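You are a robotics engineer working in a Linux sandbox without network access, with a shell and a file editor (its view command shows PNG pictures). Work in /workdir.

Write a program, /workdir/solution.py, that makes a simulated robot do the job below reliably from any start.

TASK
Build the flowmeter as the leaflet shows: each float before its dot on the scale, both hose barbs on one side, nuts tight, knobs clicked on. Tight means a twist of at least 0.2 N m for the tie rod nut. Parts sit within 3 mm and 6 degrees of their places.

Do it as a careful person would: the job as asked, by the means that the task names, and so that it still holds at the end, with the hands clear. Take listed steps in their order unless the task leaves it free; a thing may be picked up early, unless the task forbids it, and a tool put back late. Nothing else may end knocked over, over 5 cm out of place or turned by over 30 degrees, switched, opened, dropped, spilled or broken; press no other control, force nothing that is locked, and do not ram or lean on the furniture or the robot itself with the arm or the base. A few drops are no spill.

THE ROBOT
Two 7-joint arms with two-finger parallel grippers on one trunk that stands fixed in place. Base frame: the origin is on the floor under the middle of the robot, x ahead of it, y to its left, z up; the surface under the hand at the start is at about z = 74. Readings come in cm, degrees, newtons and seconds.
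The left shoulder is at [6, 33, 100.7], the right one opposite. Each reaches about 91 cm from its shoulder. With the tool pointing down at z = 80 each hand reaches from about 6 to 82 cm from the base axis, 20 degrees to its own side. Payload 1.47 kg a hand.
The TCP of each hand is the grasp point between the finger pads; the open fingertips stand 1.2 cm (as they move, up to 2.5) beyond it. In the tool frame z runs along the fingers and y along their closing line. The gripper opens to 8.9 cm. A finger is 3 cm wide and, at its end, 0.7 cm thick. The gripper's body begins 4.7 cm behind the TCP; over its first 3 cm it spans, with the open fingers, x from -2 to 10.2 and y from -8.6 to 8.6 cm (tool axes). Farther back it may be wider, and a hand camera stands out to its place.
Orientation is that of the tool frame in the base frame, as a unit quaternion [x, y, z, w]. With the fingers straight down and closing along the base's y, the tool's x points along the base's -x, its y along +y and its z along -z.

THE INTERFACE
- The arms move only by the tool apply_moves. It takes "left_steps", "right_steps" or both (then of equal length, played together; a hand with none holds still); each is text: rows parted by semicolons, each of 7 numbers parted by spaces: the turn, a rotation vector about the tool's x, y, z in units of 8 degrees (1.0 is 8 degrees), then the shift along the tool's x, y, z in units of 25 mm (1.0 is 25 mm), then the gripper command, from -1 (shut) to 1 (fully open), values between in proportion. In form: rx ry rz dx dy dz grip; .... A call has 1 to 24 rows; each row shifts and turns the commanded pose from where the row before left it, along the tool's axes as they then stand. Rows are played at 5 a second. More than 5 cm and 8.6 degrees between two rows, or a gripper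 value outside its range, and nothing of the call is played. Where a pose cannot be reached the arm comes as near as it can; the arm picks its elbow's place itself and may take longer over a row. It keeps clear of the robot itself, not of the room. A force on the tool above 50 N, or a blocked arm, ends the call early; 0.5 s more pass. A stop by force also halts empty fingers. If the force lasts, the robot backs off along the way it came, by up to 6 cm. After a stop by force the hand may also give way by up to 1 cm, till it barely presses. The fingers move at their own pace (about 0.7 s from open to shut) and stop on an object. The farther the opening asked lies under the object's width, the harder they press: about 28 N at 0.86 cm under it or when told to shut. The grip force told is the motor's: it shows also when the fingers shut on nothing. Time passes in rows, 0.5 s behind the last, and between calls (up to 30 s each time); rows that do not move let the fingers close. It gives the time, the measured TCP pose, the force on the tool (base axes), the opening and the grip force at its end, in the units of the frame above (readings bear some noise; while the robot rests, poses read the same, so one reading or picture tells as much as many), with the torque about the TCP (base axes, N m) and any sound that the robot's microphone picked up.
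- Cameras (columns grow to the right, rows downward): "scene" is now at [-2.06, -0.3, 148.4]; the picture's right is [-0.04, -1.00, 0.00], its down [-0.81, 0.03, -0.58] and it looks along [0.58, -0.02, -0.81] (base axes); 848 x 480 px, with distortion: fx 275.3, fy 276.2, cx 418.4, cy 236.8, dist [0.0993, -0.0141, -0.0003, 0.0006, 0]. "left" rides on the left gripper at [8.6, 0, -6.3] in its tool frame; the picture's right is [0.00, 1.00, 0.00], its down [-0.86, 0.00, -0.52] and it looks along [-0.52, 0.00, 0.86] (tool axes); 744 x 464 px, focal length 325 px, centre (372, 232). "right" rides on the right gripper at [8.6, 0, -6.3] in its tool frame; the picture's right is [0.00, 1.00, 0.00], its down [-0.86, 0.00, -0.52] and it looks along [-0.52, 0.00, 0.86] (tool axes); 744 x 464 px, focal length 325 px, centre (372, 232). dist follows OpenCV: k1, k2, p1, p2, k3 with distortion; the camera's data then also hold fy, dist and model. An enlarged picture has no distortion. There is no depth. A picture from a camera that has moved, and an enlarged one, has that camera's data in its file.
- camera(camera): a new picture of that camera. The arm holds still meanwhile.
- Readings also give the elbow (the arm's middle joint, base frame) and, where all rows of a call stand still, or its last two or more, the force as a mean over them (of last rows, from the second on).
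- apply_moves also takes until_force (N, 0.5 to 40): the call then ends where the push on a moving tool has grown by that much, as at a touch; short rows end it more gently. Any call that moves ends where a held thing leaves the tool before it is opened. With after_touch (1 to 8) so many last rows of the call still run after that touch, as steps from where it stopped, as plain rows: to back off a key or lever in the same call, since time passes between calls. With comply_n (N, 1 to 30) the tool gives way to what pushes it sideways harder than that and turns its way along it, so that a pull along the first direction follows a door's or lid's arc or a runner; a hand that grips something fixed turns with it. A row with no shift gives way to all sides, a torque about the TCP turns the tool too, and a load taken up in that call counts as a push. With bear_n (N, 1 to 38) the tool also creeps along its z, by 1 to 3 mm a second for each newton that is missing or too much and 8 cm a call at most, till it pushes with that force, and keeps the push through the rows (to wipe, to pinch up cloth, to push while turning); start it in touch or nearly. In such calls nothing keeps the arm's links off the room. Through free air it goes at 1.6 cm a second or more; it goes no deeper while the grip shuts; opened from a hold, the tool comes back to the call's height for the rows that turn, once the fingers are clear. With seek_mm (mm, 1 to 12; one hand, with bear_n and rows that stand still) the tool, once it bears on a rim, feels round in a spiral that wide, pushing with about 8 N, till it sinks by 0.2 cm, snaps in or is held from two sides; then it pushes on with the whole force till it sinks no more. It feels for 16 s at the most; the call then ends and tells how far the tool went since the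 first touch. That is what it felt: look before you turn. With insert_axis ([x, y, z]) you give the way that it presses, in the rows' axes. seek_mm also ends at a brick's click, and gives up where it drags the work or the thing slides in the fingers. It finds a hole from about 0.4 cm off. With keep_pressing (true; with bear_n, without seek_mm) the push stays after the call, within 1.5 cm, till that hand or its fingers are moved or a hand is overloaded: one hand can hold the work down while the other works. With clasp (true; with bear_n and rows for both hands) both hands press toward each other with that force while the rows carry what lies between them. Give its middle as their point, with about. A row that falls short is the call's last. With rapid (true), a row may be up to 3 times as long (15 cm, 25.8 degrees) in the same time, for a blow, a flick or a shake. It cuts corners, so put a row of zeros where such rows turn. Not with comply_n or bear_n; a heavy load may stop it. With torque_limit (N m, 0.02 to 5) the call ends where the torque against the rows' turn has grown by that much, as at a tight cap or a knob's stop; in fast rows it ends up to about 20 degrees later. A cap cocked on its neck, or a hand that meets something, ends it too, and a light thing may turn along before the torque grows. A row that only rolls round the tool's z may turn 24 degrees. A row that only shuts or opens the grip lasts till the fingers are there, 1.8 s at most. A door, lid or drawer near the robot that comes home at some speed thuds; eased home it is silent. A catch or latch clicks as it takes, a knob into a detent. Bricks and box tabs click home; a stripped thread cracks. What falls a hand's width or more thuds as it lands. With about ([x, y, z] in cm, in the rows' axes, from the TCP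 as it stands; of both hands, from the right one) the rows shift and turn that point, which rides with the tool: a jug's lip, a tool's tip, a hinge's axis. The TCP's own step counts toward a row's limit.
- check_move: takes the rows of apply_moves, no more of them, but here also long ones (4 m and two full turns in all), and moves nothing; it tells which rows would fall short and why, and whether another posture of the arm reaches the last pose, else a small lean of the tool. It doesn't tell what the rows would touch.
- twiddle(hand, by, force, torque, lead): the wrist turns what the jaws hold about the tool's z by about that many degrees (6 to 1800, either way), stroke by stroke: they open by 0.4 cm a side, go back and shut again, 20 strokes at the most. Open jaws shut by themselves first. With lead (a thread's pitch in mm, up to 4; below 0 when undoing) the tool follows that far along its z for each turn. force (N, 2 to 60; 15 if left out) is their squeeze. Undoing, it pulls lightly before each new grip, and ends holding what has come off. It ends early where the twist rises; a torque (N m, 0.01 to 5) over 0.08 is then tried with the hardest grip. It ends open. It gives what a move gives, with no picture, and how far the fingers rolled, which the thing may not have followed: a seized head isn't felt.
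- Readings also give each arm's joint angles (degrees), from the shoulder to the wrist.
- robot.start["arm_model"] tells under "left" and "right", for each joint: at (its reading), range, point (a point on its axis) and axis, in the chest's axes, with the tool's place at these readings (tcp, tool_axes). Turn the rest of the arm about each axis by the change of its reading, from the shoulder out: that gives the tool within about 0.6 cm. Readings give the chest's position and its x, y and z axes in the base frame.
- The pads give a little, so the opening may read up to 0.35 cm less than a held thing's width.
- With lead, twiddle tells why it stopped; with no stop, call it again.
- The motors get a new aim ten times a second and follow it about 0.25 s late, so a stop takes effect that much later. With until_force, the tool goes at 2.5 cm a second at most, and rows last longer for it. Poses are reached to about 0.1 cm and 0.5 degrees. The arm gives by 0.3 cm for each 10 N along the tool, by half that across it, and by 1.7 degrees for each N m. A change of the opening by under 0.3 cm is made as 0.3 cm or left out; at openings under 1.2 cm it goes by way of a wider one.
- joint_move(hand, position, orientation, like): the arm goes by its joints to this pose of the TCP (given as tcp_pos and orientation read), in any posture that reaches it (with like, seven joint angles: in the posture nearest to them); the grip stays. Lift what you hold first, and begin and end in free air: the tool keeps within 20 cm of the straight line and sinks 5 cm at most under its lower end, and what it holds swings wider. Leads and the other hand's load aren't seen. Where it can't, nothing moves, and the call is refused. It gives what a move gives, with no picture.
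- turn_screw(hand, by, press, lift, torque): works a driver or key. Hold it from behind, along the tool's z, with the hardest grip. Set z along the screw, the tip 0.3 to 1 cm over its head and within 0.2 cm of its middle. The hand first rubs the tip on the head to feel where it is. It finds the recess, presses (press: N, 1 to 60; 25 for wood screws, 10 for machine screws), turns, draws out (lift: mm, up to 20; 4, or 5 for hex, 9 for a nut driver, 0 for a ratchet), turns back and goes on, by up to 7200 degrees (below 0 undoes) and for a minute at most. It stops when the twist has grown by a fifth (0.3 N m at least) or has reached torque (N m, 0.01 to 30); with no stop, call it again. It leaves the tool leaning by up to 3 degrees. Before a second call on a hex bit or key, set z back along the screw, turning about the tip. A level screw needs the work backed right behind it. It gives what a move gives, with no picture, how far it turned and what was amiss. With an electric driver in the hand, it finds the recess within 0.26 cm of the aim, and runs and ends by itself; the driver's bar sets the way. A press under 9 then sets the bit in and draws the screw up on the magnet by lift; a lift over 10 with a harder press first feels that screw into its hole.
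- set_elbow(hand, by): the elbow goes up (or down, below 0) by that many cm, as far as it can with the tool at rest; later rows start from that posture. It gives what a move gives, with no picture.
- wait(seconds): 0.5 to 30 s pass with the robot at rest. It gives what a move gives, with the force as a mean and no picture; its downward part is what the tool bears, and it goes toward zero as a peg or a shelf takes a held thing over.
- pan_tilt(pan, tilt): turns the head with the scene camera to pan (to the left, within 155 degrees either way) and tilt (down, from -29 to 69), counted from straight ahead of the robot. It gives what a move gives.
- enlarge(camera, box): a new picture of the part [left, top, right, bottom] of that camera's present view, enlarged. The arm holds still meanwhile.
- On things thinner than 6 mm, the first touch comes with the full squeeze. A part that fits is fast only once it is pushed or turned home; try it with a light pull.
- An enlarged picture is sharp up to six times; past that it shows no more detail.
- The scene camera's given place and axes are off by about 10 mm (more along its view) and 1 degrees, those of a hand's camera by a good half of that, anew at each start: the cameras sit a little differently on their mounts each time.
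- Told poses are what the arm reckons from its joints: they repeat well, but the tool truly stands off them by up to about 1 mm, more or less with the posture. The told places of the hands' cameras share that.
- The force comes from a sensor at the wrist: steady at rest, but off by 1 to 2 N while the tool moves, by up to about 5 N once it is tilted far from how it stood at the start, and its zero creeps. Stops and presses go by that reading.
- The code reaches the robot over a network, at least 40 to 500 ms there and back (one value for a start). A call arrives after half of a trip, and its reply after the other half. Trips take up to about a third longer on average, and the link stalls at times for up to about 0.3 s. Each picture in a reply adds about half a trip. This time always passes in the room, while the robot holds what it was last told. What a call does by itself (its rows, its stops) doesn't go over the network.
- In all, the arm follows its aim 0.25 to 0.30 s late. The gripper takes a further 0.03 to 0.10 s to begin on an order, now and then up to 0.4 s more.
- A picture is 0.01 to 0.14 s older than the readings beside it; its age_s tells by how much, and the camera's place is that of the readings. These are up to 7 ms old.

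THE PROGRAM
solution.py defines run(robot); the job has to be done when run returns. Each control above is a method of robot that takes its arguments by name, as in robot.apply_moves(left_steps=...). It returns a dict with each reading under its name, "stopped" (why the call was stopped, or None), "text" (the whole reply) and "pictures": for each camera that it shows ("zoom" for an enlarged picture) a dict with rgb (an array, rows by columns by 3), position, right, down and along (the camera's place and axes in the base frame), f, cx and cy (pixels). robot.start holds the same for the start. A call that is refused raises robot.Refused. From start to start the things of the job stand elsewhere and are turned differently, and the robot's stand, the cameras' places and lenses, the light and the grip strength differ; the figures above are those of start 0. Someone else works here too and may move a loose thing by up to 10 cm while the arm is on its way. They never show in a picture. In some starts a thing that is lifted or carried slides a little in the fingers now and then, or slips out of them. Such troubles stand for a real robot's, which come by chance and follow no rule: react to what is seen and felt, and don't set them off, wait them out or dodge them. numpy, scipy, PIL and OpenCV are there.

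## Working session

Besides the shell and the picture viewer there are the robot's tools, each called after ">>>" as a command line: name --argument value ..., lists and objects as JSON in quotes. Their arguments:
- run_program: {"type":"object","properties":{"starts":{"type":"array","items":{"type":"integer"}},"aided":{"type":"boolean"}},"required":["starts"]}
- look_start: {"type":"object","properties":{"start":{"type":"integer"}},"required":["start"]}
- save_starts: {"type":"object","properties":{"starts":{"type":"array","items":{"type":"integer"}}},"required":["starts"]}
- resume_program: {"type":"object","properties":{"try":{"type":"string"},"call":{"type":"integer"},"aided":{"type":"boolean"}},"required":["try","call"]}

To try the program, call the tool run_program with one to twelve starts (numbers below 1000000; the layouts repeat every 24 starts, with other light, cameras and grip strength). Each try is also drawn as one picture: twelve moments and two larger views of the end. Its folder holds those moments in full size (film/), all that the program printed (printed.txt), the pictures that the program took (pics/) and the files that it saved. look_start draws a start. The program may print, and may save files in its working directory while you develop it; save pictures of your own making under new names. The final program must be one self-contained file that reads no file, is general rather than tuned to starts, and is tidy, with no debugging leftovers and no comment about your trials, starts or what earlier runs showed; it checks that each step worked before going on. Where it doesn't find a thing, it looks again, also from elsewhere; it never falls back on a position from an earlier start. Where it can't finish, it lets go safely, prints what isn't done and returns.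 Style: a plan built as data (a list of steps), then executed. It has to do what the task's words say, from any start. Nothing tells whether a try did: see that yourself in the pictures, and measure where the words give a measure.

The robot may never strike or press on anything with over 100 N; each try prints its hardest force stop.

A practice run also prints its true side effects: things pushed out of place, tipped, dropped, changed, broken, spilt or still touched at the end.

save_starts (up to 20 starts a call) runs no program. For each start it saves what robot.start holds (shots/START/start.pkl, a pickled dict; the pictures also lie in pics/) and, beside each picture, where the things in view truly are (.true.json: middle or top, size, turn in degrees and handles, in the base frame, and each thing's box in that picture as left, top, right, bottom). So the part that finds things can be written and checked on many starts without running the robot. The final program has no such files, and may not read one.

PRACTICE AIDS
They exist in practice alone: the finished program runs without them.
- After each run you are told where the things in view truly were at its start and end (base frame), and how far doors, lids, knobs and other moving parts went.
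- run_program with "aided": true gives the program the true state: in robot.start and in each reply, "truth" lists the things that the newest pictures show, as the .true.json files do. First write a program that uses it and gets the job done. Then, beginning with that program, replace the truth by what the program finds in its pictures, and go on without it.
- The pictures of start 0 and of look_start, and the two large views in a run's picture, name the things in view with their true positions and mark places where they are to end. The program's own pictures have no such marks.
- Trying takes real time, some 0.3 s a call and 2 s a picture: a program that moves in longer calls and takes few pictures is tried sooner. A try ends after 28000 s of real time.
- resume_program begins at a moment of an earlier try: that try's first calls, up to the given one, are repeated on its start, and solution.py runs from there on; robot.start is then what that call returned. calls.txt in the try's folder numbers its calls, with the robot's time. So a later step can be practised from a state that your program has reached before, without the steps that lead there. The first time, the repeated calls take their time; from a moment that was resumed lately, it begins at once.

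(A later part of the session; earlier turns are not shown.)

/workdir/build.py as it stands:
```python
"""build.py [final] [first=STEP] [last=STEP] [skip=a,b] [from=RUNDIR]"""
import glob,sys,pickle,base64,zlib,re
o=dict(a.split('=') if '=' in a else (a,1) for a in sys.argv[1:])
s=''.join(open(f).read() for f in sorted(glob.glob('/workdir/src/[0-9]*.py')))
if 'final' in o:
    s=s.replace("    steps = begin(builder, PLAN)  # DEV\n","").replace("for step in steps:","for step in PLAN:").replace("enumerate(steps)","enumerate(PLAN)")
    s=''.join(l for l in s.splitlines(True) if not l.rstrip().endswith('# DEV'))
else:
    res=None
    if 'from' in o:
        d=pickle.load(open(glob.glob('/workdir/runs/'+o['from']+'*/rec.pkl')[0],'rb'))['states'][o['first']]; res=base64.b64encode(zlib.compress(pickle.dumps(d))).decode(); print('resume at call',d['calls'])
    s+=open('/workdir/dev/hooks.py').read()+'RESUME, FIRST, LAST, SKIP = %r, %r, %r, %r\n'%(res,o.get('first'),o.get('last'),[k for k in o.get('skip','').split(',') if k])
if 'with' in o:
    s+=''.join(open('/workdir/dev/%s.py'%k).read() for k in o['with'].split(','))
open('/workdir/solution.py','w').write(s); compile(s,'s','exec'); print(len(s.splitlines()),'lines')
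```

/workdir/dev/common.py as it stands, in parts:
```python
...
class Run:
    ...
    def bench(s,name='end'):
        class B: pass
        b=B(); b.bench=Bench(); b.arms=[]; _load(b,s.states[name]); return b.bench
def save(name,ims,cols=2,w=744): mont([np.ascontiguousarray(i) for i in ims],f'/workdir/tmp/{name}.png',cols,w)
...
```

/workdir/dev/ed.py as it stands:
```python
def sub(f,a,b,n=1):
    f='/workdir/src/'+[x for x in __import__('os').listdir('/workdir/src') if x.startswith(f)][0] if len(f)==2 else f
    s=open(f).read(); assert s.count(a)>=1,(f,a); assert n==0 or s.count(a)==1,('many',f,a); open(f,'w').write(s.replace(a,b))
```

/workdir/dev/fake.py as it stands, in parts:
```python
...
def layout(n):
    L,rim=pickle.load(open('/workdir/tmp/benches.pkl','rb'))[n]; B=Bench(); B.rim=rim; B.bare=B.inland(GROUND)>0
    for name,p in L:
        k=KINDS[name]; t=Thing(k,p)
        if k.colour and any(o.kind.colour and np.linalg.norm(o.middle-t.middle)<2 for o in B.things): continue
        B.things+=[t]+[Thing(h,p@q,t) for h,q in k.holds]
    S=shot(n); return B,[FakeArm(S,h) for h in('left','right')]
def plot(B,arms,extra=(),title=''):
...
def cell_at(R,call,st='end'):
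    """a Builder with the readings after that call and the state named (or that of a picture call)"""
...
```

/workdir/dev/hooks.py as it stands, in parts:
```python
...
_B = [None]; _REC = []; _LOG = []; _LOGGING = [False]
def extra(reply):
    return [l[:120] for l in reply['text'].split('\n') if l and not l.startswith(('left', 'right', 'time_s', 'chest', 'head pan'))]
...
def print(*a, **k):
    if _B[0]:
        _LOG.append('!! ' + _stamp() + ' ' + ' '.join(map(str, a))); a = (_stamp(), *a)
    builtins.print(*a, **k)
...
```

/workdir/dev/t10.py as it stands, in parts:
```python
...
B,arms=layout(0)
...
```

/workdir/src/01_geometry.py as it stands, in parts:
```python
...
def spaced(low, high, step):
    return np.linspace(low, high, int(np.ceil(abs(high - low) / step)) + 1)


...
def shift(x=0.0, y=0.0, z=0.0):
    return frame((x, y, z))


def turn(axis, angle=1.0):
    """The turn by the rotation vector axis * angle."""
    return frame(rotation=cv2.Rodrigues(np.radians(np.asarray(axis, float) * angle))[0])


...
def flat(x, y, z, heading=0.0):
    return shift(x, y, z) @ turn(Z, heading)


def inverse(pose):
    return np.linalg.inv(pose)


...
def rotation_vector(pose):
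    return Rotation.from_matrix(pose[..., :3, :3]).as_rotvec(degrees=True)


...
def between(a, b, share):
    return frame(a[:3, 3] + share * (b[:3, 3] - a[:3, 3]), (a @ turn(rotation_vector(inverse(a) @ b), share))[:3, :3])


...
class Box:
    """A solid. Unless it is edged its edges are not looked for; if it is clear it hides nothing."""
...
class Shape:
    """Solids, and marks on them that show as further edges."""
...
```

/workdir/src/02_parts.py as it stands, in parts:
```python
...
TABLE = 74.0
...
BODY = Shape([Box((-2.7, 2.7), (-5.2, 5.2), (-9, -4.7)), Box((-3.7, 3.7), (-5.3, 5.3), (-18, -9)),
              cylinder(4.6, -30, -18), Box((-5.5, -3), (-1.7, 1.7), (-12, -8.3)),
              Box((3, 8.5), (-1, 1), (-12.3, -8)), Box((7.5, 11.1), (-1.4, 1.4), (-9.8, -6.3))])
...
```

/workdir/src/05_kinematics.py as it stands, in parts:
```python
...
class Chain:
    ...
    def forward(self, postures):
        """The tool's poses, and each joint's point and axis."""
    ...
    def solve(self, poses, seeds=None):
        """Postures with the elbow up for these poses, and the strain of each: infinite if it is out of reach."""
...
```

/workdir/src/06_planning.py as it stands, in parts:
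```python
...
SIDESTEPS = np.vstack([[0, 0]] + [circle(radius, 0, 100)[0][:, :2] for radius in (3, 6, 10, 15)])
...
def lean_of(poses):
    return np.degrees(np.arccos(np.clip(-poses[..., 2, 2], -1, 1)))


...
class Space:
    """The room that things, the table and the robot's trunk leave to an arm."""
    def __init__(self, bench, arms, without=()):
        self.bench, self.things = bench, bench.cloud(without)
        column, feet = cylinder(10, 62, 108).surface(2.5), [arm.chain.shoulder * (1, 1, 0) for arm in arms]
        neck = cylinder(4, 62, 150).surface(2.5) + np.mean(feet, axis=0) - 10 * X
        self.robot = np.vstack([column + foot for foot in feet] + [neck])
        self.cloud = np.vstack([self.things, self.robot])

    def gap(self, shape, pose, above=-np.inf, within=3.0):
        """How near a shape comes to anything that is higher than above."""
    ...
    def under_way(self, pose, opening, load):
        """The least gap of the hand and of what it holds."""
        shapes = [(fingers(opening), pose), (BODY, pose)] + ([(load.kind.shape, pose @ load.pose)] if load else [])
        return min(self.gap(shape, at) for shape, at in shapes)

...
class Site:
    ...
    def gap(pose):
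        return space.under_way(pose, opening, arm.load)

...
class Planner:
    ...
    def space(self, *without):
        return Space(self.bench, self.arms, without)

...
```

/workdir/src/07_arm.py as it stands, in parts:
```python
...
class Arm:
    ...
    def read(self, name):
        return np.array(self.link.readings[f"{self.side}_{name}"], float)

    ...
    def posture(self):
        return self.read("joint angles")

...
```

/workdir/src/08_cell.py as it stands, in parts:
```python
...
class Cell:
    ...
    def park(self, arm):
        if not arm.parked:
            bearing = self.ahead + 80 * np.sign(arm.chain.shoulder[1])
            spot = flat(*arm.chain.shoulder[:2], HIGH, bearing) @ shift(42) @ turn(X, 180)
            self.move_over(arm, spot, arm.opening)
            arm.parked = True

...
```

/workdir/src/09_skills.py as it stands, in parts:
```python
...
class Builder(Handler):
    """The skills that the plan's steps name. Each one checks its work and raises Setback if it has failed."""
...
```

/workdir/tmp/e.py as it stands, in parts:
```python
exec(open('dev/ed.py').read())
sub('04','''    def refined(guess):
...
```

View /workdir/runs/024_start111/film.png

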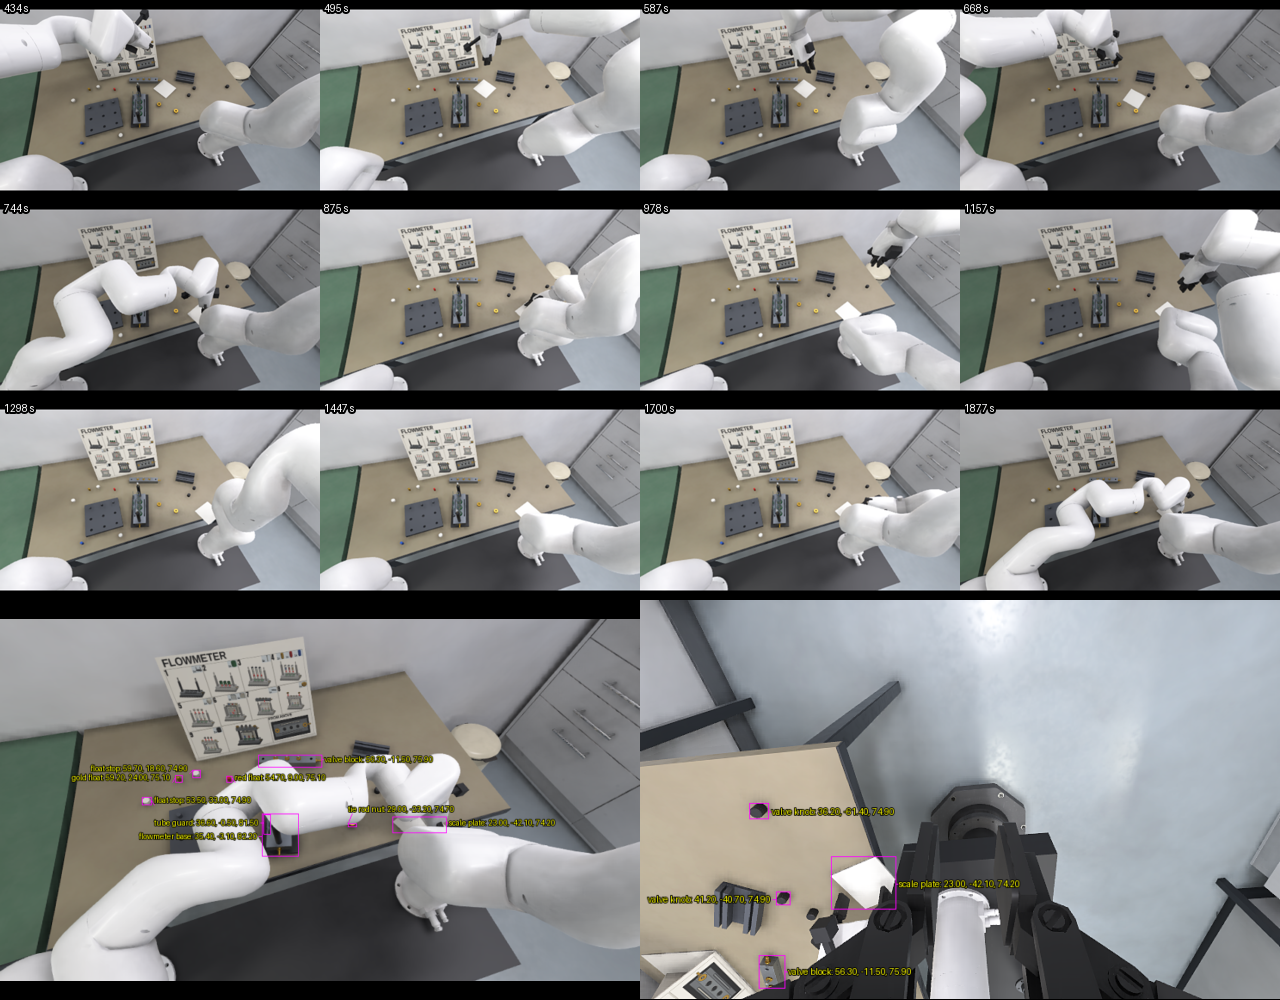

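```bash
cd /workdir; cat dev/t10.py; python - <<'E'
exec(open('/workdir/dev/fake.py').read())
R=Run('024')
print(R.r['start']['arm_model']['right']['range'])
for k,c in enumerate(R.calls,1):
    r=c['reply']
    if k>370:
        side='left' if 'left_steps' in c['kw'] or c['kw'].get('hand')=='left' else 'right'
        print(k,c['control'],side,len(c['kw'].get(side+'_steps','').split(';')),r.get(side+'_tcp_pos'),r.get(side+'_joint angles'),r.get(side+'_elbow'),r.get('stopped'),extra(r),c['aims'][side=='right'][:3,3])
b=cell_at(R,377); a=b.arms[0]; sp=b.planner.space(); print(sp.under_way(a.aim,2.5,None),lean_of(a.aim),a.chain.solve(a.aim,a.posture),a.chain.solve(a.aim))
mx=[]
for d in sorted(glob.glob('runs/018*')):
    R=Run(os.path.basename(d)); J=np.array([c['reply'][s+'_joint angles'] for c in R.calls for s in('left','right') if s+'_joint angles' in c['reply']]); print(d,J.min(0).round(),J.max(0).round())
E
```

```text
exec(open('/workdir/dev/fake.py').read())
B,arms=layout(0)
print(arms[0].chain.range, arms[0].chain.points)
post=cylinder(4,62,150).surface(2.5)+(-4,0,0)
cols=np.vstack([cylinder(10,62,108).surface(2.5)+a.chain.shoulder*(1,1,0) for a in arms]+[post])
for p in (35,45):
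  for edge in (18,22,26,32,40,50):
    for arm in arms:
        line=''
        for y in range(40,-75,-5):
            P=[];M=[]
            for yaw in range(-75,76,15):
                for roll in (90,-90):
                    P.append(flat(edge-3,y,TABLE+1.5,yaw)@turn(Y,90+p)@turn(Z,roll)); M.append((yaw,roll))
            P=np.array(P); q,s=arm.chain.solve(P)
            best=None
            for k in np.argsort(s+np.array([abs(m[0])/60 for m in M])):
                if not np.isfinite(s[k]): break
                J=arm.chain.forward(q[k][None])[1][0]
                if BODY.distance(carry(inverse(P[k]),cols)).min()>2 and np.linalg.norm(cols-J[4],axis=1).min()>8: best=k;break
            line+='   .    ' if best is None else '%4d/%3.1f'%(M[best][0],s[best])
        print(p,edge,arm.side[0],line)
print('        ',''.join('%8d'%y for y in range(40,-75,-5)))
[[-175.0, 175.0], [-116.0, 118.0], [-175.0, 175.0], [-3.0, 181.0], [-175.0, 175.0], [-95.0, 178.0], [-175.0, 175.0]]
371 apply_moves right 18 [1.31, -74.81, 105.93] [-19.2, -30.4, -61.0, 112.5, -26.3, 84.1, 22.9] [-7.41, -33.21, 127.28] None ['stops so far: 2'] [  1.411 -74.746 106.   ]
372 set_elbow left 1 [24.32, 70.59, 106.04] [-20.3, -15.3, -38.1, 113.7, -9.8, 78.9, 8.4] [1.41, 34.71, 130.11] None ['stops so far: 2'] [ 24.33  70.58 106.05]
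373 apply_moves left 24 [52.87, -13.19, 100.58] [35.1, 28.3, 14.0, 76.5, -10.3, 64.5, -7.5] [20.31, 21.39, 124.09] None ['stops so far: 2'] [ 52.969 -13.114 100.565]
374 apply_moves left 13 [23.7, -40.61, 78.96] [64.8, 63.4, 20.7, 55.9, -18.2, 48.9, -7.7] [16.39, 6.51, 109.4] None ['stops so far: 2'] [ 23.761 -40.494  78.702]
375 apply_moves left 18 [23.81, -40.53, 76.57] [64.9, 65.4, 20.2, 56.1, -18.6, 46.6, -7.6] [16.5, 6.21, 108.4] stopped in row 14 (left hand): the force on the tool changed by as much as was asked; the commanded pose now lies on the row's line, as far along as the tool got ['stops so far: 2', 'stopped in row 14 (left hand): the force on the tool changed by as much as was asked; the commanded pose now lies on the'] [ 23.761 -40.494  75.402]
376 apply_moves left 5 [23.41, -41.97, 76.54] [68.7, 69.3, 17.4, 48.0, -18.2, 49.7, -0.5] [15.08, 5.21, 106.39] None ['stops so far: 2'] [ 23.255 -41.878  76.57 ]
377 apply_moves left 4 [23.09, -41.88, 78.02] [68.7, 67.2, 17.5, 49.4, -18.1, 50.4, -0.1] [15.1, 5.5, 107.4] None ['stops so far: 2'] [ 23.41  -41.97   78.702]
1.1791845326833084 14.994577797407487 (array([[ 68.704,  67.23 ,  17.552,  49.402, -18.08 ,  50.45 ,  -0.193]]), array([2.127])) (array([[76.607, 65.939,  0.447, 49.879,  1.41 , 49.268, -7.67 ]]), array([2.055]))
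runs/018_start49 [ -62.  -37.  -56.   70.  -29.   22. -176.] [ 77.  52.  69. 171.  26.  87. 161.]
runs/018_start51 [ -61.  -80.  -53.   69.  -35.   20. -155.] [ 58.  49.  44. 168.  15.  86. 162.]
runs/018_start53 [ -57.  -80.  -51.   75.  -41.   22. -156.] [ 84.  47.  43. 167.  21.  87. 160.]
runs/018_start54 [ -50.  -49.  -52.   66.  -24.   22. -154.] [ 85.  42.  47. 172.  20.  81. 157.]
runs/018_start58 [ -65.  -32.  -44.   47.  -55.   -3. -160.] [ 80.  73.  42. 142.  44.  89. 161.]
runs/018_start59 [ -56.  -79.  -59.   60.  -56.   -1. -175.] [ 83.  60.  56. 168.  28.  81. 161.]
runs/018_start61 [ -63.  -45.  -49.   62.  -61.   15. -157.] [ 81.  58.  58. 166.  24. 105. 145.]
runs/018_start63 [ -81.  -79.  -51.   72.  -47.   22. -156.] [ 83.  56.  72. 170.  33. 104. 157.]
runs/018_start66 [ -52.  -44.  -62.   47.  -40.   12. -164.] [ 89.  67.  38. 155.  35.  86. 162.]
runs/018_start67 [ -64.  -81.  -47.   69.  -47.   20. -159.] [ 76.  50.  42. 168.  30.  88. 152.]
runs/018_start68 [ -58.  -80.  -55.   53.  -53.  -52. -151.] [ 78.  51.  59. 168.  50. 113. 157.]
runs/018_start71 [ -51.  -51.  -50.   64.  -28.   16. -151.] [ 84.  54.  39. 169.  23.  85. 163.]
```

```bash
cd /workdir; python - <<'E'
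exec(open('/workdir/dev/fake.py').read())
R=Run('024')
b=cell_at(R,377); a=b.arms[0]; sp=b.planner.space()
for rise in (17.5,22,28,35):
    vias=np.array([shift(*o,rise)@a.aim for o in SIDESTEPS]); q,s=a.chain.solve(vias,a.posture)
    o=np.argsort(s+np.linalg.norm(SIDESTEPS,axis=1)/2)[:12]
    print(rise,[(SIDESTEPS[i].round(0).tolist(),round(s[i],1),round(sp.under_way(vias[i],7.5,None),1),round(min(sp.under_way(between(a.aim,vias[i],t),7.5,None) for t in spaced(0,1,.1)),1)) for i in o])
print(sp.under_way(a.aim,7.5,None), a.chain.forward(a.posture[None])[1][0,4])
E
```

```text
17.5 [([0.0, 3.0], np.float64(1.8), np.float64(-0.5), np.float64(-0.5)), ([-1.0, 3.0], np.float64(1.8), np.float64(-0.6), np.float64(-0.8)), ([2.0, 3.0], np.float64(2.2), np.float64(1.0), np.float64(0.3)), ([-3.0, 1.0], np.float64(2.2), np.float64(-1.3), np.float64(-1.3)), ([0.0, 6.0], np.float64(0.7), np.float64(-1.2), np.float64(-1.3)), ([-3.0, 5.0], np.float64(0.8), np.float64(-1.7), np.float64(-1.7)), ([3.0, 5.0], np.float64(1.2), np.float64(1.6), np.float64(0.3)), ([-5.0, 3.0], np.float64(1.4), np.float64(-3.4), np.float64(-3.4)), ([0.0, 10.0], np.float64(0.1), np.float64(-0.6), np.float64(-1.3)), ([-5.0, 9.0], np.float64(0.1), np.float64(-3.3), np.float64(-3.3)), ([5.0, 9.0], np.float64(0.4), np.float64(3.0), np.float64(0.4)), ([-9.0, 5.0], np.float64(0.6), np.float64(-3.2), np.float64(-3.4))]
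22 [([0.0, 6.0], np.float64(1.2), np.float64(-1.1), np.float64(-1.1)), ([-3.0, 5.0], np.float64(1.2), np.float64(-1.0), np.float64(-1.5)), ([3.0, 5.0], np.float64(1.8), np.float64(1.6), np.float64(0.5)), ([-5.0, 3.0], np.float64(2.0), np.float64(-1.0), np.float64(-2.6)), ([0.0, 10.0], np.float64(0.2), np.float64(-0.7), np.float64(-1.3)), ([-5.0, 9.0], np.float64(0.3), np.float64(-1.3), np.float64(-2.5)), ([5.0, 9.0], np.float64(0.8), np.float64(3.0), np.float64(0.5)), ([-9.0, 5.0], np.float64(1.0), np.float64(-1.1), np.float64(-3.5)), ([0.0, 15.0], np.float64(0.0), np.float64(0.4), np.float64(-1.1)), ([-7.0, 13.0], np.float64(0.0), np.float64(-1.3), np.float64(-3.4)), ([8.0, 13.0], np.float64(0.2), np.float64(3.0), np.float64(0.7)), ([-13.0, 7.0], np.float64(0.3), np.float64(-1.1), np.float64(-3.6))]
28 [([0.0, 6.0], np.float64(2.3), np.float64(1.1), np.float64(-0.8)), ([0.0, 10.0], np.float64(0.8), np.float64(0.9), np.float64(-1.1)), ([-5.0, 9.0], np.float64(0.9), np.float64(-0.1), np.float64(-1.9)), ([5.0, 9.0], np.float64(1.8), np.float64(3.0), np.float64(0.4)), ([-9.0, 5.0], np.float64(2.0), np.float64(0.0), np.float64(-3.6)), ([0.0, 15.0], np.float64(0.0), np.float64(1.4), np.float64(-1.2)), ([-7.0, 13.0], np.float64(0.0), np.float64(0.2), np.float64(-2.9)), ([8.0, 13.0], np.float64(0.7), np.float64(3.0), np.float64(0.3)), ([-13.0, 7.0], np.float64(0.9), np.float64(-0.3), np.float64(-3.6)), ([-2.0, -3.0], np.float64(inf), np.float64(2.5), np.float64(0.4)), ([-0.0, -3.0], np.float64(inf), np.float64(3.0), np.float64(0.8)), ([2.0, 3.0], np.float64(inf), np.float64(1.4), np.float64(0.4))]
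35 [([0.0, 10.0], np.float64(2.3), np.float64(3.0), np.float64(-1.0)), ([0.0, 15.0], np.float64(0.6), np.float64(3.0), np.float64(-1.1)), ([-7.0, 13.0], np.float64(0.7), np.float64(2.9), np.float64(-2.3)), ([8.0, 13.0], np.float64(2.1), np.float64(3.0), np.float64(0.4)), ([0.0, 3.0], np.float64(inf), np.float64(3.0), np.float64(0.0)), ([0.0, 0.0], np.float64(inf), np.float64(3.0), np.float64(0.9)), ([3.0, 1.0], np.float64(inf), np.float64(3.0), np.float64(0.9)), ([3.0, 0.0], np.float64(inf), np.float64(3.0), np.float64(0.9)), ([-3.0, -1.0], np.float64(inf), np.float64(3.0), np.float64(0.1)), ([-2.0, -3.0], np.float64(inf), np.float64(3.0), np.float64(0.5)), ([-0.0, -3.0], np.float64(inf), np.float64(3.0), np.float64(0.9)), ([2.0, -3.0], np.float64(inf), np.float64(3.0), np.float64(0.9))]
0.8994387142622157 [ 21.438 -28.256  99.921]
```

```bash
cd /workdir; cat > dev/exp5.py <<'E'

# DEV: where can a hand come in low at the rim?
def run(robot):
    b = Builder(robot); _B[0] = b; out = []
    left, arm = b.arms
    b.bench.rim = np.array([[0, 0, -1e3]])
    b.park(left)
    for x in (15, 22, 30):
        for y in range(-65, 21, 10):
            for yaw in (-45, 0, 45):
                for roll in (90, -90):
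                    pose = flat(x, y, TABLE + 2, yaw) @ turn(Y, 90 + 32) @ turn(Z, roll)
                    q, s = arm.chain.solve(pose)
                    if not np.isfinite(s[0]): continue
                    rows, at = [], arm.aim
                    qs = np.linspace(arm.posture, arm.chain.solve(shift(z=12) @ pose, q[0])[0][0], 12)[1:]
                    for target in [*arm.chain.forward(qs)[0], shift(z=6) @ pose, pose]:
                        change, at = inverse(at) @ target, target
                        rows.append(" ".join(f"{n:.5f}" for n in (*rotation_vector(change) / 8, *change[:3, 3] / 2.5, 0)))
                    try: text = robot.check_move(right_steps=";".join(rows))["text"]
                    except robot.Refused as e: text = "REF " + str(e)
                    out.append((x, y, yaw, roll, pose, q[0], s[0], text))
    pickle.dump(out, open("out.pkl", "wb")); print(len(out), out[0][-1], out[5][-1])
E
python build.py with=exp5
```

```text
2984 lines
```

>>> run_program --starts '[111]'

```text
start 111: the program ran to its end; ended at 52 s after 106 calls; force stops 0; side effects: none; picture: runs/025_start111/film.png
truly, at the start (base frame, cm): flowmeter base middle [35.4, -3.1, 82.2], turned 166.0 degrees; seal cup middle [29.8, -33.6, 75.1], turned -131.0 degrees; flow tube middle [45.0, 24.0, 80.7], turned -90.0 degrees; blue float middle [26.1, 28.7, 75.1], turned 9.0 degrees; float stop middle [59.7, 18.6, 74.9], turned -34.0 degrees; seal cup middle [24.2, -45.6, 75.1], turned -123.0 degrees; flow tube middle [45.0, 17.5, 80.7], turned -90.0 degrees; red float middle [54.7, 9.0, 75.1], turned -136.0 degrees; float stop middle [53.5, 33.0, 74.9], turned -86.0 degrees; seal cup middle [47.5, -14.9, 75.1], turned -89.0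 degrees; flow tube middle [45.0, 11.0, 80.7], turned -90.0 degrees; gold float middle [59.2, 24.0, 75.1], turned 4.0 degrees; float stop middle [24.2, 10.0, 74.9], turned -22.0 degrees; scale plate middle [53.7, -40.0, 79.9], turned -120.0 degrees; tube guard middle [48.9, -37.1, 79.9], turned -120.0 degrees; valve block middle [56.3, -11.5, 75.9], turned -106.0 degrees
truly, at the end (base frame, cm): flowmeter base middle [35.4, -3.1, 82.2], turned 166.0 degrees; seal cup middle [29.8, -33.6, 75.1], turned -131.0 degrees; flow tube middle [45.0, 24.0, 80.7], turned -90.0 degrees; blue float middle [26.1, 28.7, 75.1], turned 9.0 degrees; float stop middle [59.7, 18.6, 74.9], turned -34.0 degrees; seal cup middle [24.2, -45.6, 75.1], turned -123.0 degrees; flow tube middle [45.0, 17.5, 80.7], turned -90.0 degrees; red float middle [54.7, 9.0, 75.1], turned -136.0 degrees; float stop middle [53.5, 33.0, 74.9], turned -86.0 degrees; seal cup middle [47.5, -14.9, 75.1], turned -89.0 degrees; flow tube middle [45.0, 11.0, 80.7], turned -90.0 degrees; gold float middle [59.2, 24.0, 75.1], turned 4.0 degrees; float stop middle [24.2, 10.0, 74.9], turned -22.0 degrees; scale plate middle [53.7, -40.0, 79.9], turned -120.0 degrees; tube guard middle [48.9, -37.1, 79.9], turned -120.0 degrees; valve block middle [56.3, -11.5, 75.9], turned -106.0 degrees
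[2 8s] 104 every row is in reach every row is in reach
```

```bash
cd /workdir; python - <<'E'
exec(open('/workdir/dev/fake.py').read())
O=pickle.load(open('runs/025_start111/out.pkl','rb')); B,arms=layout(15); ch=arms[1].chain; sp=Space(B,arms); sp.cloud=sp.robot
rows=[]
for x,y,yaw,roll,pose,q,s,text in O:
    J=ch.forward(q[None])[1][0]; w=J[4]
    rows.append((np.linalg.norm((w-ch.shoulder)[:2]),x,y,yaw,roll,round(q[3]),round(float(s),1),'other %.0f neck %.0f body %.1f'%(np.linalg.norm((w-arms[0].chain.shoulder)[:2]),np.linalg.norm(w[:2]-(-4,0)),sp.gap(BODY,pose,TABLE,20)),text[:150].replace('\n','|')))
for r in sorted(rows):
    if r[0]<30 or 'every row' not in r[-1]: print('%.1f'%r[0],*r[1:])
E
```

```text
15.4 30 -65 -45 90 161 1.5 other 80 neck 50 body 2.5 every row is in reach
15.4 30 -65 -45 -90 161 1.5 other 80 neck 50 body 2.5 every row is in reach
16.7 22 -65 -45 90 172 1.3 other 81 neck 51 body 0.5 every row is in reach
16.7 22 -65 -45 -90 172 1.2 other 81 neck 51 body 0.5 every row is in reach
17.6 22 -15 0 -90 171 1.8 other 48 neck 18 body 0.4 right hand would fall short: row 13 (row 13: the arm would meet the robot's body; short by 2.5 cm and 0.0 degrees; no clear posture reaches the last p
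17.6 22 -15 0 90 171 1.8 other 48 neck 18 body 3.4 right hand would fall short: row 13 (row 13: the arm would meet the robot's body; short by 2.5 cm and 0.0 degrees; no clear posture reaches the last p
17.9 30 -35 45 90 171 1.8 other 80 neck 51 body 0.3 right hand would fall short: row 12, 13 (row 12: the arm would meet the robot's body; short by 4.2 cm and 2.0 degrees; another posture of the arm reac
17.9 30 -35 45 -90 171 1.8 other 80 neck 51 body 3.7 every row is in reach
18.8 30 -15 0 -90 169 2.3 other 49 neck 23 body 3.4 every row is in reach
18.8 30 -15 0 90 169 2.3 other 49 neck 23 body 3.4 every row is in reach
19.1 15 -15 0 -90 169 1.3 other 49 neck 16 body -0.5 right hand would fall short: row 13 (row 13: the arm would meet the robot's body; short by 3.6 cm and 0.0 degrees; no clear posture reaches the last p
19.1 15 -15 0 90 169 1.3 other 49 neck 16 body 2.5 right hand would fall short: row 13 (row 13: the arm would meet the robot's body; short by 3.6 cm and 0.0 degrees; no clear posture reaches the last p
19.8 15 -65 -45 90 167 2.7 other 86 neck 53 body 2.3 every row is in reach
19.8 15 -65 -45 -90 167 2.7 other 86 neck 53 body 2.3 every row is in reach
19.9 22 -25 -45 -90 167 1.1 other 47 neck 19 body -0.6 right hand would fall short: row 13 (row 13: the arm would meet the robot's body; short by 5.6 cm and 0.0 degrees; no clear posture reaches the last p
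19.9 22 -25 -45 90 167 1.1 other 47 neck 19 body 1.7 right hand would fall short: row 13 (row 13: the arm would meet the robot's body; short by 2.5 cm and 0.0 degrees; no clear posture reaches the last p
19.9 15 -25 -45 -90 167 0.9 other 46 neck 15 body -0.8 right hand would fall short: row 11, 12, 13 (row 11: the arm would meet the robot's body; short by 1.7 cm and 5.0 degrees; no clear posture reaches th
19.9 15 -25 -45 90 167 0.9 other 46 neck 15 body -0.7 right hand would fall short: row 13 (row 13: the arm would meet the robot's body; short by 3.6 cm and 0.0 degrees; no clear posture reaches the last p
21.1 30 5 45 90 153 1.0 other 46 neck 21 body 8.0 every row is in reach
21.1 30 5 45 -90 153 1.0 other 47 neck 21 body 8.0 every row is in reach
21.1 22 -55 0 90 165 1.5 other 87 neck 55 body 3.1 every row is in reach
21.1 22 -55 0 -90 165 1.5 other 87 neck 55 body 7.2 every row is in reach
22.1 30 -55 0 90 163 1.9 other 87 neck 57 body 7.4 every row is in reach
22.1 30 -55 0 -90 163 1.9 other 87 neck 57 body 7.4 every row is in reach
22.3 30 -25 -45 -90 163 1.2 other 48 neck 25 body 1.9 every row is in reach
22.3 30 -25 -45 90 163 1.2 other 48 neck 25 body 7.1 every row is in reach
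22.4 22 5 45 -90 161 0.8 other 45 neck 21 body 6.4 right hand would fall short: row 13 (row 13: the arm would meet the robot's body; short by 2.5 cm and 0.0 degrees; no clear posture reaches the last p
22.4 22 5 45 90 161 0.7 other 45 neck 21 body 6.4 right hand would fall short: row 13 (row 13: the arm would meet the robot's body; short by 2.5 cm and 0.0 degrees; no clear posture reaches the last p
22.4 15 -55 0 90 162 1.1 other 87 neck 54 body 0.9 every row is in reach
22.4 15 -55 0 -90 162 1.1 other 87 neck 54 body 6.5 every row is in reach
23.5 22 -45 45 90 160 0.8 other 89 neck 58 body -0.2 every row is in reach
23.5 22 -45 45 -90 160 0.8 other 89 neck 58 body 4.7 every row is in reach
23.7 15 -45 45 90 160 0.6 other 90 neck 57 body -0.5 right hand would fall short: row 13 (row 13: the arm would meet the robot's body; short by 3.5 cm and 0.0 degrees; no clear posture reaches the last p
23.7 15 -45 45 -90 160 0.6 other 90 neck 57 body 2.5 right hand would fall short: row 13 (row 13: the arm would meet the robot's body; short by 3.5 cm and 0.0 degrees; no clear posture reaches the last p
25.2 15 5 45 -90 157 2.3 other 41 neck 11 body 1.4 right hand would fall short: row 13 (row 13: the arm would meet the robot's body; short by 3.6 cm and 0.0 degrees; no clear posture reaches the last p
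25.3 15 5 45 90 157 2.3 other 41 neck 11 body 1.4 right hand would fall short: row 13 (row 13: the arm would meet the robot's body; short by 3.6 cm and 0.0 degrees; no clear posture reaches the last p
25.5 30 -45 45 90 156 0.9 other 90 neck 60 body 4.3 every row is in reach
25.5 30 -45 45 -90 156 0.9 other 90 neck 60 body 9.9 every row is in reach
26.4 22 -5 0 -90 155 1.2 other 40 neck 11 body -2.2 right hand would fall short: row 13 (row 13: the arm would meet the robot's body; short by 2.5 cm and 0.0 degrees; no clear posture reaches the last p
26.4 22 -5 0 90 155 1.2 other 40 neck 11 body -2.2 right hand would fall short: row 13 (row 13: the arm would meet the robot's body; short by 2.5 cm and 0.0 degrees; no clear posture reaches the last p
27.2 30 -5 0 -90 153 1.5 other 40 neck 18 body 3.1 every row is in reach
27.2 30 -5 0 90 153 1.5 other 40 neck 18 body 3.1 every row is in reach
27.5 15 -5 0 -90 153 0.8 other 40 neck 7 body -3.3 right hand would fall short: row 11, 12, 13 (row 11: the arm would meet the robot's body; short by 2.1 cm and 9.0 degrees; no clear posture reaches th
27.5 15 -5 0 90 153 0.8 other 40 neck 7 body -3.3 right hand would fall short: row 11, 12, 13 (row 11: the arm would meet the robot's body; short by 2.0 cm and 10.0 degrees; no clear posture reaches t
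29.1 22 -15 -45 -90 149 0.5 other 37 neck 14 body 0.5 right hand would fall short: row 13 (row 13: the arm would meet the robot's body; short by 2.5 cm and 0.0 degrees; no clear posture reaches the last p
29.1 22 -15 -45 90 149 0.5 other 37 neck 14 body 0.5 right hand would fall short: row 13 (row 13: the arm would meet the robot's body; short by 2.5 cm and 0.0 degrees; no clear posture reaches the last p
29.4 15 -15 -45 -90 149 0.4 other 37 neck 7 body -4.3 right hand would fall short: row 13 (row 13: the arm would meet the robot's body; short by 3.6 cm and 0.0 degrees; no clear posture reaches the last p
29.4 15 -15 -45 90 149 0.4 other 37 neck 7 body -4.3 right hand would fall short: row 13 (row 13: the arm would meet the robot's body; short by 3.6 cm and 0.0 degrees; no clear posture reaches the last p
29.6 30 15 45 90 140 0.2 other 39 neck 20 body 8.4 every row is in reach
29.6 30 15 45 -90 140 0.2 other 39 neck 20 body 8.4 every row is in reach
29.9 22 -65 0 90 148 1.0 other 96 neck 64 body 12.1 every row is in reach
29.9 22 -65 0 -90 148 1.0 other 96 neck 64 body 17.1 every row is in reach
34.3 15 15 45 -90 139 1.9 other 32 neck 9 body -4.3 right hand would fall short: row 13 (row 13: the arm would meet the robot's body; short by 3.6 cm and 0.0 degrees; no clear posture reaches the last p
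34.3 15 15 45 90 139 1.9 other 32 neck 9 body -4.3 right hand would fall short: row 13 (row 13: the arm would meet the robot's body; short by 3.6 cm and 0.0 degrees; no clear posture reaches the last p
34.9 22 15 45 -90 137 2.3 other 32 neck 15 body 0.5 right hand would fall short: row 13 (row 13: the arm would meet the robot's body; short by 2.5 cm and 0.0 degrees; no clear posture reaches the last p
34.9 22 15 45 90 137 2.3 other 32 neck 15 body 0.5 right hand would fall short: row 13 (row 13: the arm would meet the robot's body; short by 2.5 cm and 0.0 degrees; no clear posture reaches the last p
35.2 22 5 0 -90 137 0.7 other 31 neck 9 body -2.2 right hand would fall short: row 13 (row 13: the arm would meet the robot's body; short by 2.5 cm and 0.0 degrees; no clear posture reaches the last p
35.2 22 5 0 90 137 0.7 other 31 neck 9 body -2.2 right hand would fall short: row 13 (row 13: the arm would meet the robot's body; short by 2.5 cm and 0.0 degrees; no clear posture reaches the last p
36.1 15 5 0 -90 135 0.5 other 32 neck 3 body -3.3 right hand would fall short: row 11, 12, 13 (row 11: the arm would meet the robot's body; short by 1.3 cm and 4.0 degrees; no clear posture reaches th
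36.1 15 5 0 90 135 0.5 other 32 neck 3 body -3.3 right hand would fall short: row 11, 12, 13 (row 11: the arm would meet the robot's body; short by 1.2 cm and 4.0 degrees; no clear posture reaches th
38.5 22 -5 -45 -90 130 0.2 other 28 neck 13 body 6.4 right hand would fall short: row 13 (row 13: the arm would meet the robot's body; short by 2.5 cm and 0.0 degrees; no clear posture reaches the last p
38.5 22 -5 -45 90 130 0.2 other 28 neck 13 body 6.4 right hand would fall short: row 13 (row 13: the arm would meet the robot's body; short by 2.5 cm and 0.0 degrees; no clear posture reaches the last p
38.9 15 -5 -45 -90 129 0.1 other 28 neck 8 body 1.4 right hand would fall short: row 13 (row 13: the arm would meet the robot's body; short by 3.6 cm and 0.0 degrees; no clear posture reaches the last p
38.9 15 -5 -45 90 129 0.1 other 28 neck 8 body 1.4 right hand would fall short: row 13 (row 13: the arm would meet the robot's body; short by 3.6 cm and 0.0 degrees; no clear posture reaches the last p
44.0 22 15 0 -90 117 0.6 other 22 neck 14 body 3.4 right hand would fall short: row 10, 11, 12, 13 (row 10: the arm would meet the other arm; short by 3.2 cm and 7.0 degrees; no clear posture reaches t
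44.0 22 15 0 90 117 0.6 other 22 neck 14 body 0.4 right hand would fall short: row 10, 11, 12, 13 (row 10: the arm would meet the other arm; short by 2.8 cm and 6.0 degrees; no clear posture reaches t
44.8 15 15 0 -90 115 0.5 other 24 neck 11 body 2.5 right hand would fall short: row 9, 10, 11, 12, 13 (row 9: the arm would meet the other arm; short by 3.4 cm and 8.0 degrees; no clear posture reaches
44.8 15 15 0 90 115 0.5 other 24 neck 11 body -0.5 right hand would fall short: row 9, 10, 11, 13 (row 9: the arm would meet the other arm; short by 3.3 cm and 8.0 degrees; no clear posture reaches the
47.9 22 5 -45 -90 107 0.2 other 18 neck 19 body -2.0 right hand would fall short: row 10, 11, 12, 13 (row 10: the arm would meet the other arm; short by 2.8 cm and 6.0 degrees; no clear posture reaches t
48.0 22 5 -45 90 107 0.2 other 18 neck 19 body -2.0 right hand would fall short: row 10, 11, 12, 13 (row 10: the arm would meet the other arm; short by 2.8 cm and 13.0 degrees; no clear posture reaches 
48.4 15 5 -45 -90 106 0.1 other 19 neck 16 body -0.6 right hand would fall short: row 9, 10, 11, 12, 13 (row 9: the arm would meet the other arm; short by 2.5 cm and 5.0 degrees; no clear posture reaches
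48.4 15 5 -45 90 106 0.1 other 19 neck 16 body -0.6 right hand would fall short: row 9, 10, 11, 12, 13 (row 9: the arm would meet the other arm; short by 2.5 cm and 11.0 degrees; no clear posture reache
48.5 30 5 -45 -90 105 0.2 other 20 neck 24 body -0.4 right hand would fall short: row 11, 12, 13 (row 11: the arm would meet the other arm; short by 1.4 cm and 3.0 degrees; another posture of the arm rea
48.5 30 5 -45 90 105 0.2 other 20 neck 24 body -0.4 right hand would fall short: row 11, 12, 13 (row 11: the arm would meet the other arm; short by 1.3 cm and 6.0 degrees; another posture of the arm rea
57.4 22 15 -45 -90 77 0.4 other 9 neck 27 body -2.3 right hand would fall short: row 9, 10, 11, 12, 13 (row 9: the arm would meet the other arm; short by 1.6 cm and 2.0 degrees; no clear posture reaches
57.5 22 15 -45 90 77 0.4 other 9 neck 27 body -2.3 right hand would fall short: row 9, 10, 11, 12, 13 (row 9: the arm would meet the other arm; short by 1.5 cm and 5.0 degrees; no clear posture reaches
57.8 30 15 -45 -90 76 0.5 other 12 neck 30 body -3.6 right hand would fall short: row 10, 11, 12, 13 (row 10: the arm would meet the other arm; short by 0.6 cm and 1.0 degrees; no clear posture reaches t
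57.8 30 15 -45 90 76 0.5 other 12 neck 30 body -3.6 right hand would fall short: row 10, 11, 12, 13 (row 10: the arm would meet the other arm; short by 0.6 cm and 2.0 degrees; no clear posture reaches t
58.0 15 15 -45 -90 75 0.4 other 10 neck 25 body -3.5 right hand would fall short: row 8, 9, 10, 11, 12, 13 (row 8: the arm would meet the other arm; short by 0.4 cm and 1.0 degrees; no clear posture reac
58.0 15 15 -45 90 75 0.4 other 10 neck 25 body -3.5 right hand would fall short: row 8, 9, 10, 11, 12, 13 (row 8: the arm would meet the other arm; short by 0.4 cm and 1.0 degrees; no clear posture reac
```

```bash
cd /workdir; cat > dev/exp5.py <<'E'

# DEV: where is the trunk?
import re
def run(robot):
    b = Builder(robot); _B[0] = b; out = []
    left, arm = b.arms
    b.bench.rim = np.array([[0, 0, -1e3]])
    b.park(left)
    for x, y in [(x, -8) for x in (10, 14, 16, 18, 19, 20, 21, 22, 23, 24, 26, 28)] + [(12, y) for y in (-50, -52, -54, -56, -58, -60, -64)] + [(x, -58) for x in (-10, 0, 18)]:
        pose = flat(x, y, 88, 0 if y < -30 else 45) @ turn(Y, 180) @ turn(Z, 180)
        q, s = arm.chain.solve(pose)
        rows, at = [], arm.aim
        qs = np.linspace(arm.posture, q[0], 8)[1:]
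        for target in [*arm.chain.forward(qs)[0], shift(z=-10) @ pose, shift(z=-16) @ pose, shift(z=-22) @ pose]:
            change, at = inverse(at) @ target, target
            rows.append(" ".join(f"{n:.5f}" for n in (*rotation_vector(change) / 8, *change[:3, 3] / 2.5, -1)))
        try: text = robot.check_move(right_steps=";".join(rows))["text"]
        except robot.Refused as e: text = "REF " + str(e)
        builtins.print(x, y, s, text[:200])
E
python build.py with=exp5
```

```text
2980 lines
```

>>> run_program --starts '[111]'

```text
start 111: the program ran to its end; ended at 18 s after 24 calls; force stops 0; side effects: none; picture: runs/026_start111/film.png
truly, at the start (base frame, cm): flowmeter base middle [35.4, -3.1, 82.2], turned 166.0 degrees; seal cup middle [29.8, -33.6, 75.1], turned -131.0 degrees; flow tube middle [45.0, 24.0, 80.7], turned -90.0 degrees; blue float middle [26.1, 28.7, 75.1], turned 9.0 degrees; float stop middle [59.7, 18.6, 74.9], turned -34.0 degrees; seal cup middle [24.2, -45.6, 75.1], turned -123.0 degrees; flow tube middle [45.0, 17.5, 80.7], turned -90.0 degrees; red float middle [54.7, 9.0, 75.1], turned -136.0 degrees; float stop middle [53.5, 33.0, 74.9], turned -86.0 degrees; seal cup middle [47.5, -14.9, 75.1], turned -89.0 degrees; flow tube middle [45.0, 11.0, 80.7], turned -90.0 degrees; gold float middle [59.2, 24.0, 75.1], turned 4.0 degrees; float stop middle [24.2, 10.0, 74.9], turned -22.0 degrees; scale plate middle [53.7, -40.0, 79.9], turned -120.0 degrees; tube guard middle [48.9, -37.1, 79.9], turned -120.0 degrees; valve block middle [56.3, -11.5, 75.9], turned -106.0 degrees
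truly, at the end (base frame, cm): flowmeter base middle [35.4, -3.1, 82.2], turned 166.0 degrees; seal cup middle [29.8, -33.6, 75.1], turned -131.0 degrees; flow tube middle [45.0, 24.0, 80.7], turned -90.0 degrees; blue float middle [26.1, 28.7, 75.1], turned 9.0 degrees; float stop middle [59.7, 18.6, 74.9], turned -34.0 degrees; seal cup middle [24.2, -45.6, 75.1], turned -123.0 degrees; flow tube middle [45.0, 17.5, 80.7], turned -90.0 degrees; red float middle [54.7, 9.0, 75.1], turned -136.0 degrees; float stop middle [53.5, 33.0, 74.9], turned -86.0 degrees; seal cup middle [47.5, -14.9, 75.1], turned -89.0 degrees; flow tube middle [45.0, 11.0, 80.7], turned -90.0 degrees; gold float middle [59.2, 24.0, 75.1], turned 4.0 degrees; float stop middle [24.2, 10.0, 74.9], turned -22.0 degrees; scale plate middle [53.7, -40.0, 79.9], turned -120.0 degrees; tube guard middle [48.9, -37.1, 79.9], turned -120.0 degrees; valve block middle [56.3, -11.5, 75.9], turned -106.0 degrees
[0.7] right hand would fall short: row 9, 10 (row 9: the arm would meet the robot's body; short by 3.8 cm and 0.0 degrees; no clear posture reaches the last pose from here)
14 -8 [0.64] right hand would fall short: row 9, 10 (row 9: the arm would meet the robot's body; short by 3.6 cm and 0.0 degrees; no clear posture reaches the last pose from here)
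16 -8 [0.6] right hand would fall short: row 9, 10 (row 9: the arm would meet the robot's body; short by 3.6 cm and 0.0 degrees; no clear posture reaches the last pose from here)
18 -8 [0.56] right hand would fall short: row 9, 10 (row 9: the arm would meet the robot's body; short by 3.8 cm and 0.0 degrees; no clear posture reaches the last pose from here)
19 -8 [0.53] right hand would fall short: row 9, 10 (row 9: the arm would meet the robot's body; short by 3.8 cm and 0.0 degrees; no clear posture reaches the last pose from here)
20 -8 [0.51] right hand would fall short: row 9, 10 (row 9: the arm would meet the robot's body; short by 3.8 cm and 0.0 degrees; no clear posture reaches the last pose from here)
21 -8 [0.48] right hand would fall short: row 9, 10 (row 9: the arm would meet the robot's body; short by 3.5 cm and 0.0 degrees; no clear posture reaches the last pose from here; it does with the tool turned by [
22 -8 [0.45] right hand would fall short: row 10 (row 10: the arm would meet the robot's body; short by 4.1 cm and 0.0 degrees; no clear posture reaches the last pose from here; it does with the tool turned by [11
23 -8 [0.43] every row is in reach
24 -8 [0.4] every row is in reach
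26 -8 [0.34] every row is in reach
28 -8 [0.28] every row is in reach
12 -50 [inf] right hand would fall short: row 9, 10 (row 9: the arm would meet the robot's body; short by 3.8 cm and 0.0 degrees; no clear posture reaches the last pose from here)
12 -52 [inf] right hand would fall short: row 9, 10 (row 9: the arm would meet the robot's body; short by 2.9 cm and 0.0 degrees; no clear posture reaches the last pose from here; it does with the tool turned by [
12 -54 [0.91] right hand would fall short: row 10 (row 10: the arm would meet the robot's body; short by 3.6 cm and 0.0 degrees; no clear posture reaches the last pose from here; it does with the tool turned by [15
12 -56 [0.79] every row is in reach
12 -58 [0.67] every row is in reach
12 -60 [0.56] every row is in reach
12 -64 [0.36] every row is in reach
-10 -58 [0.45] every row is in reach
0 -58 [0.67] every row is in reach
18 -58 [0.56] every row is in reach
```

```bash
cd /workdir; python - <<'E'
exec(open('dev/ed.py').read())
sub('06','''        self.robot = np.vstack([column + foot for foot in feet] + [neck])
        self.cloud = np.vstack([self.things, self.robot])
''','''        self.robot = np.vstack([column + foot for foot in feet] + [neck])
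        self.cloud = np.vstack([self.things, self.robot])
''')
E
python - <<'E'
exec(open('/workdir/dev/fake.py').read())
ims=[]
for n in range(24):
    B,arms=layout(n); ims.append(plot(B,arms,[(Shape([Box((-20,20),(-52,52),(0,1))]),np.eye(4),(0,0,0))],str(n)))
save('a',ims,5,400)
E
```

```text
(no output)
```

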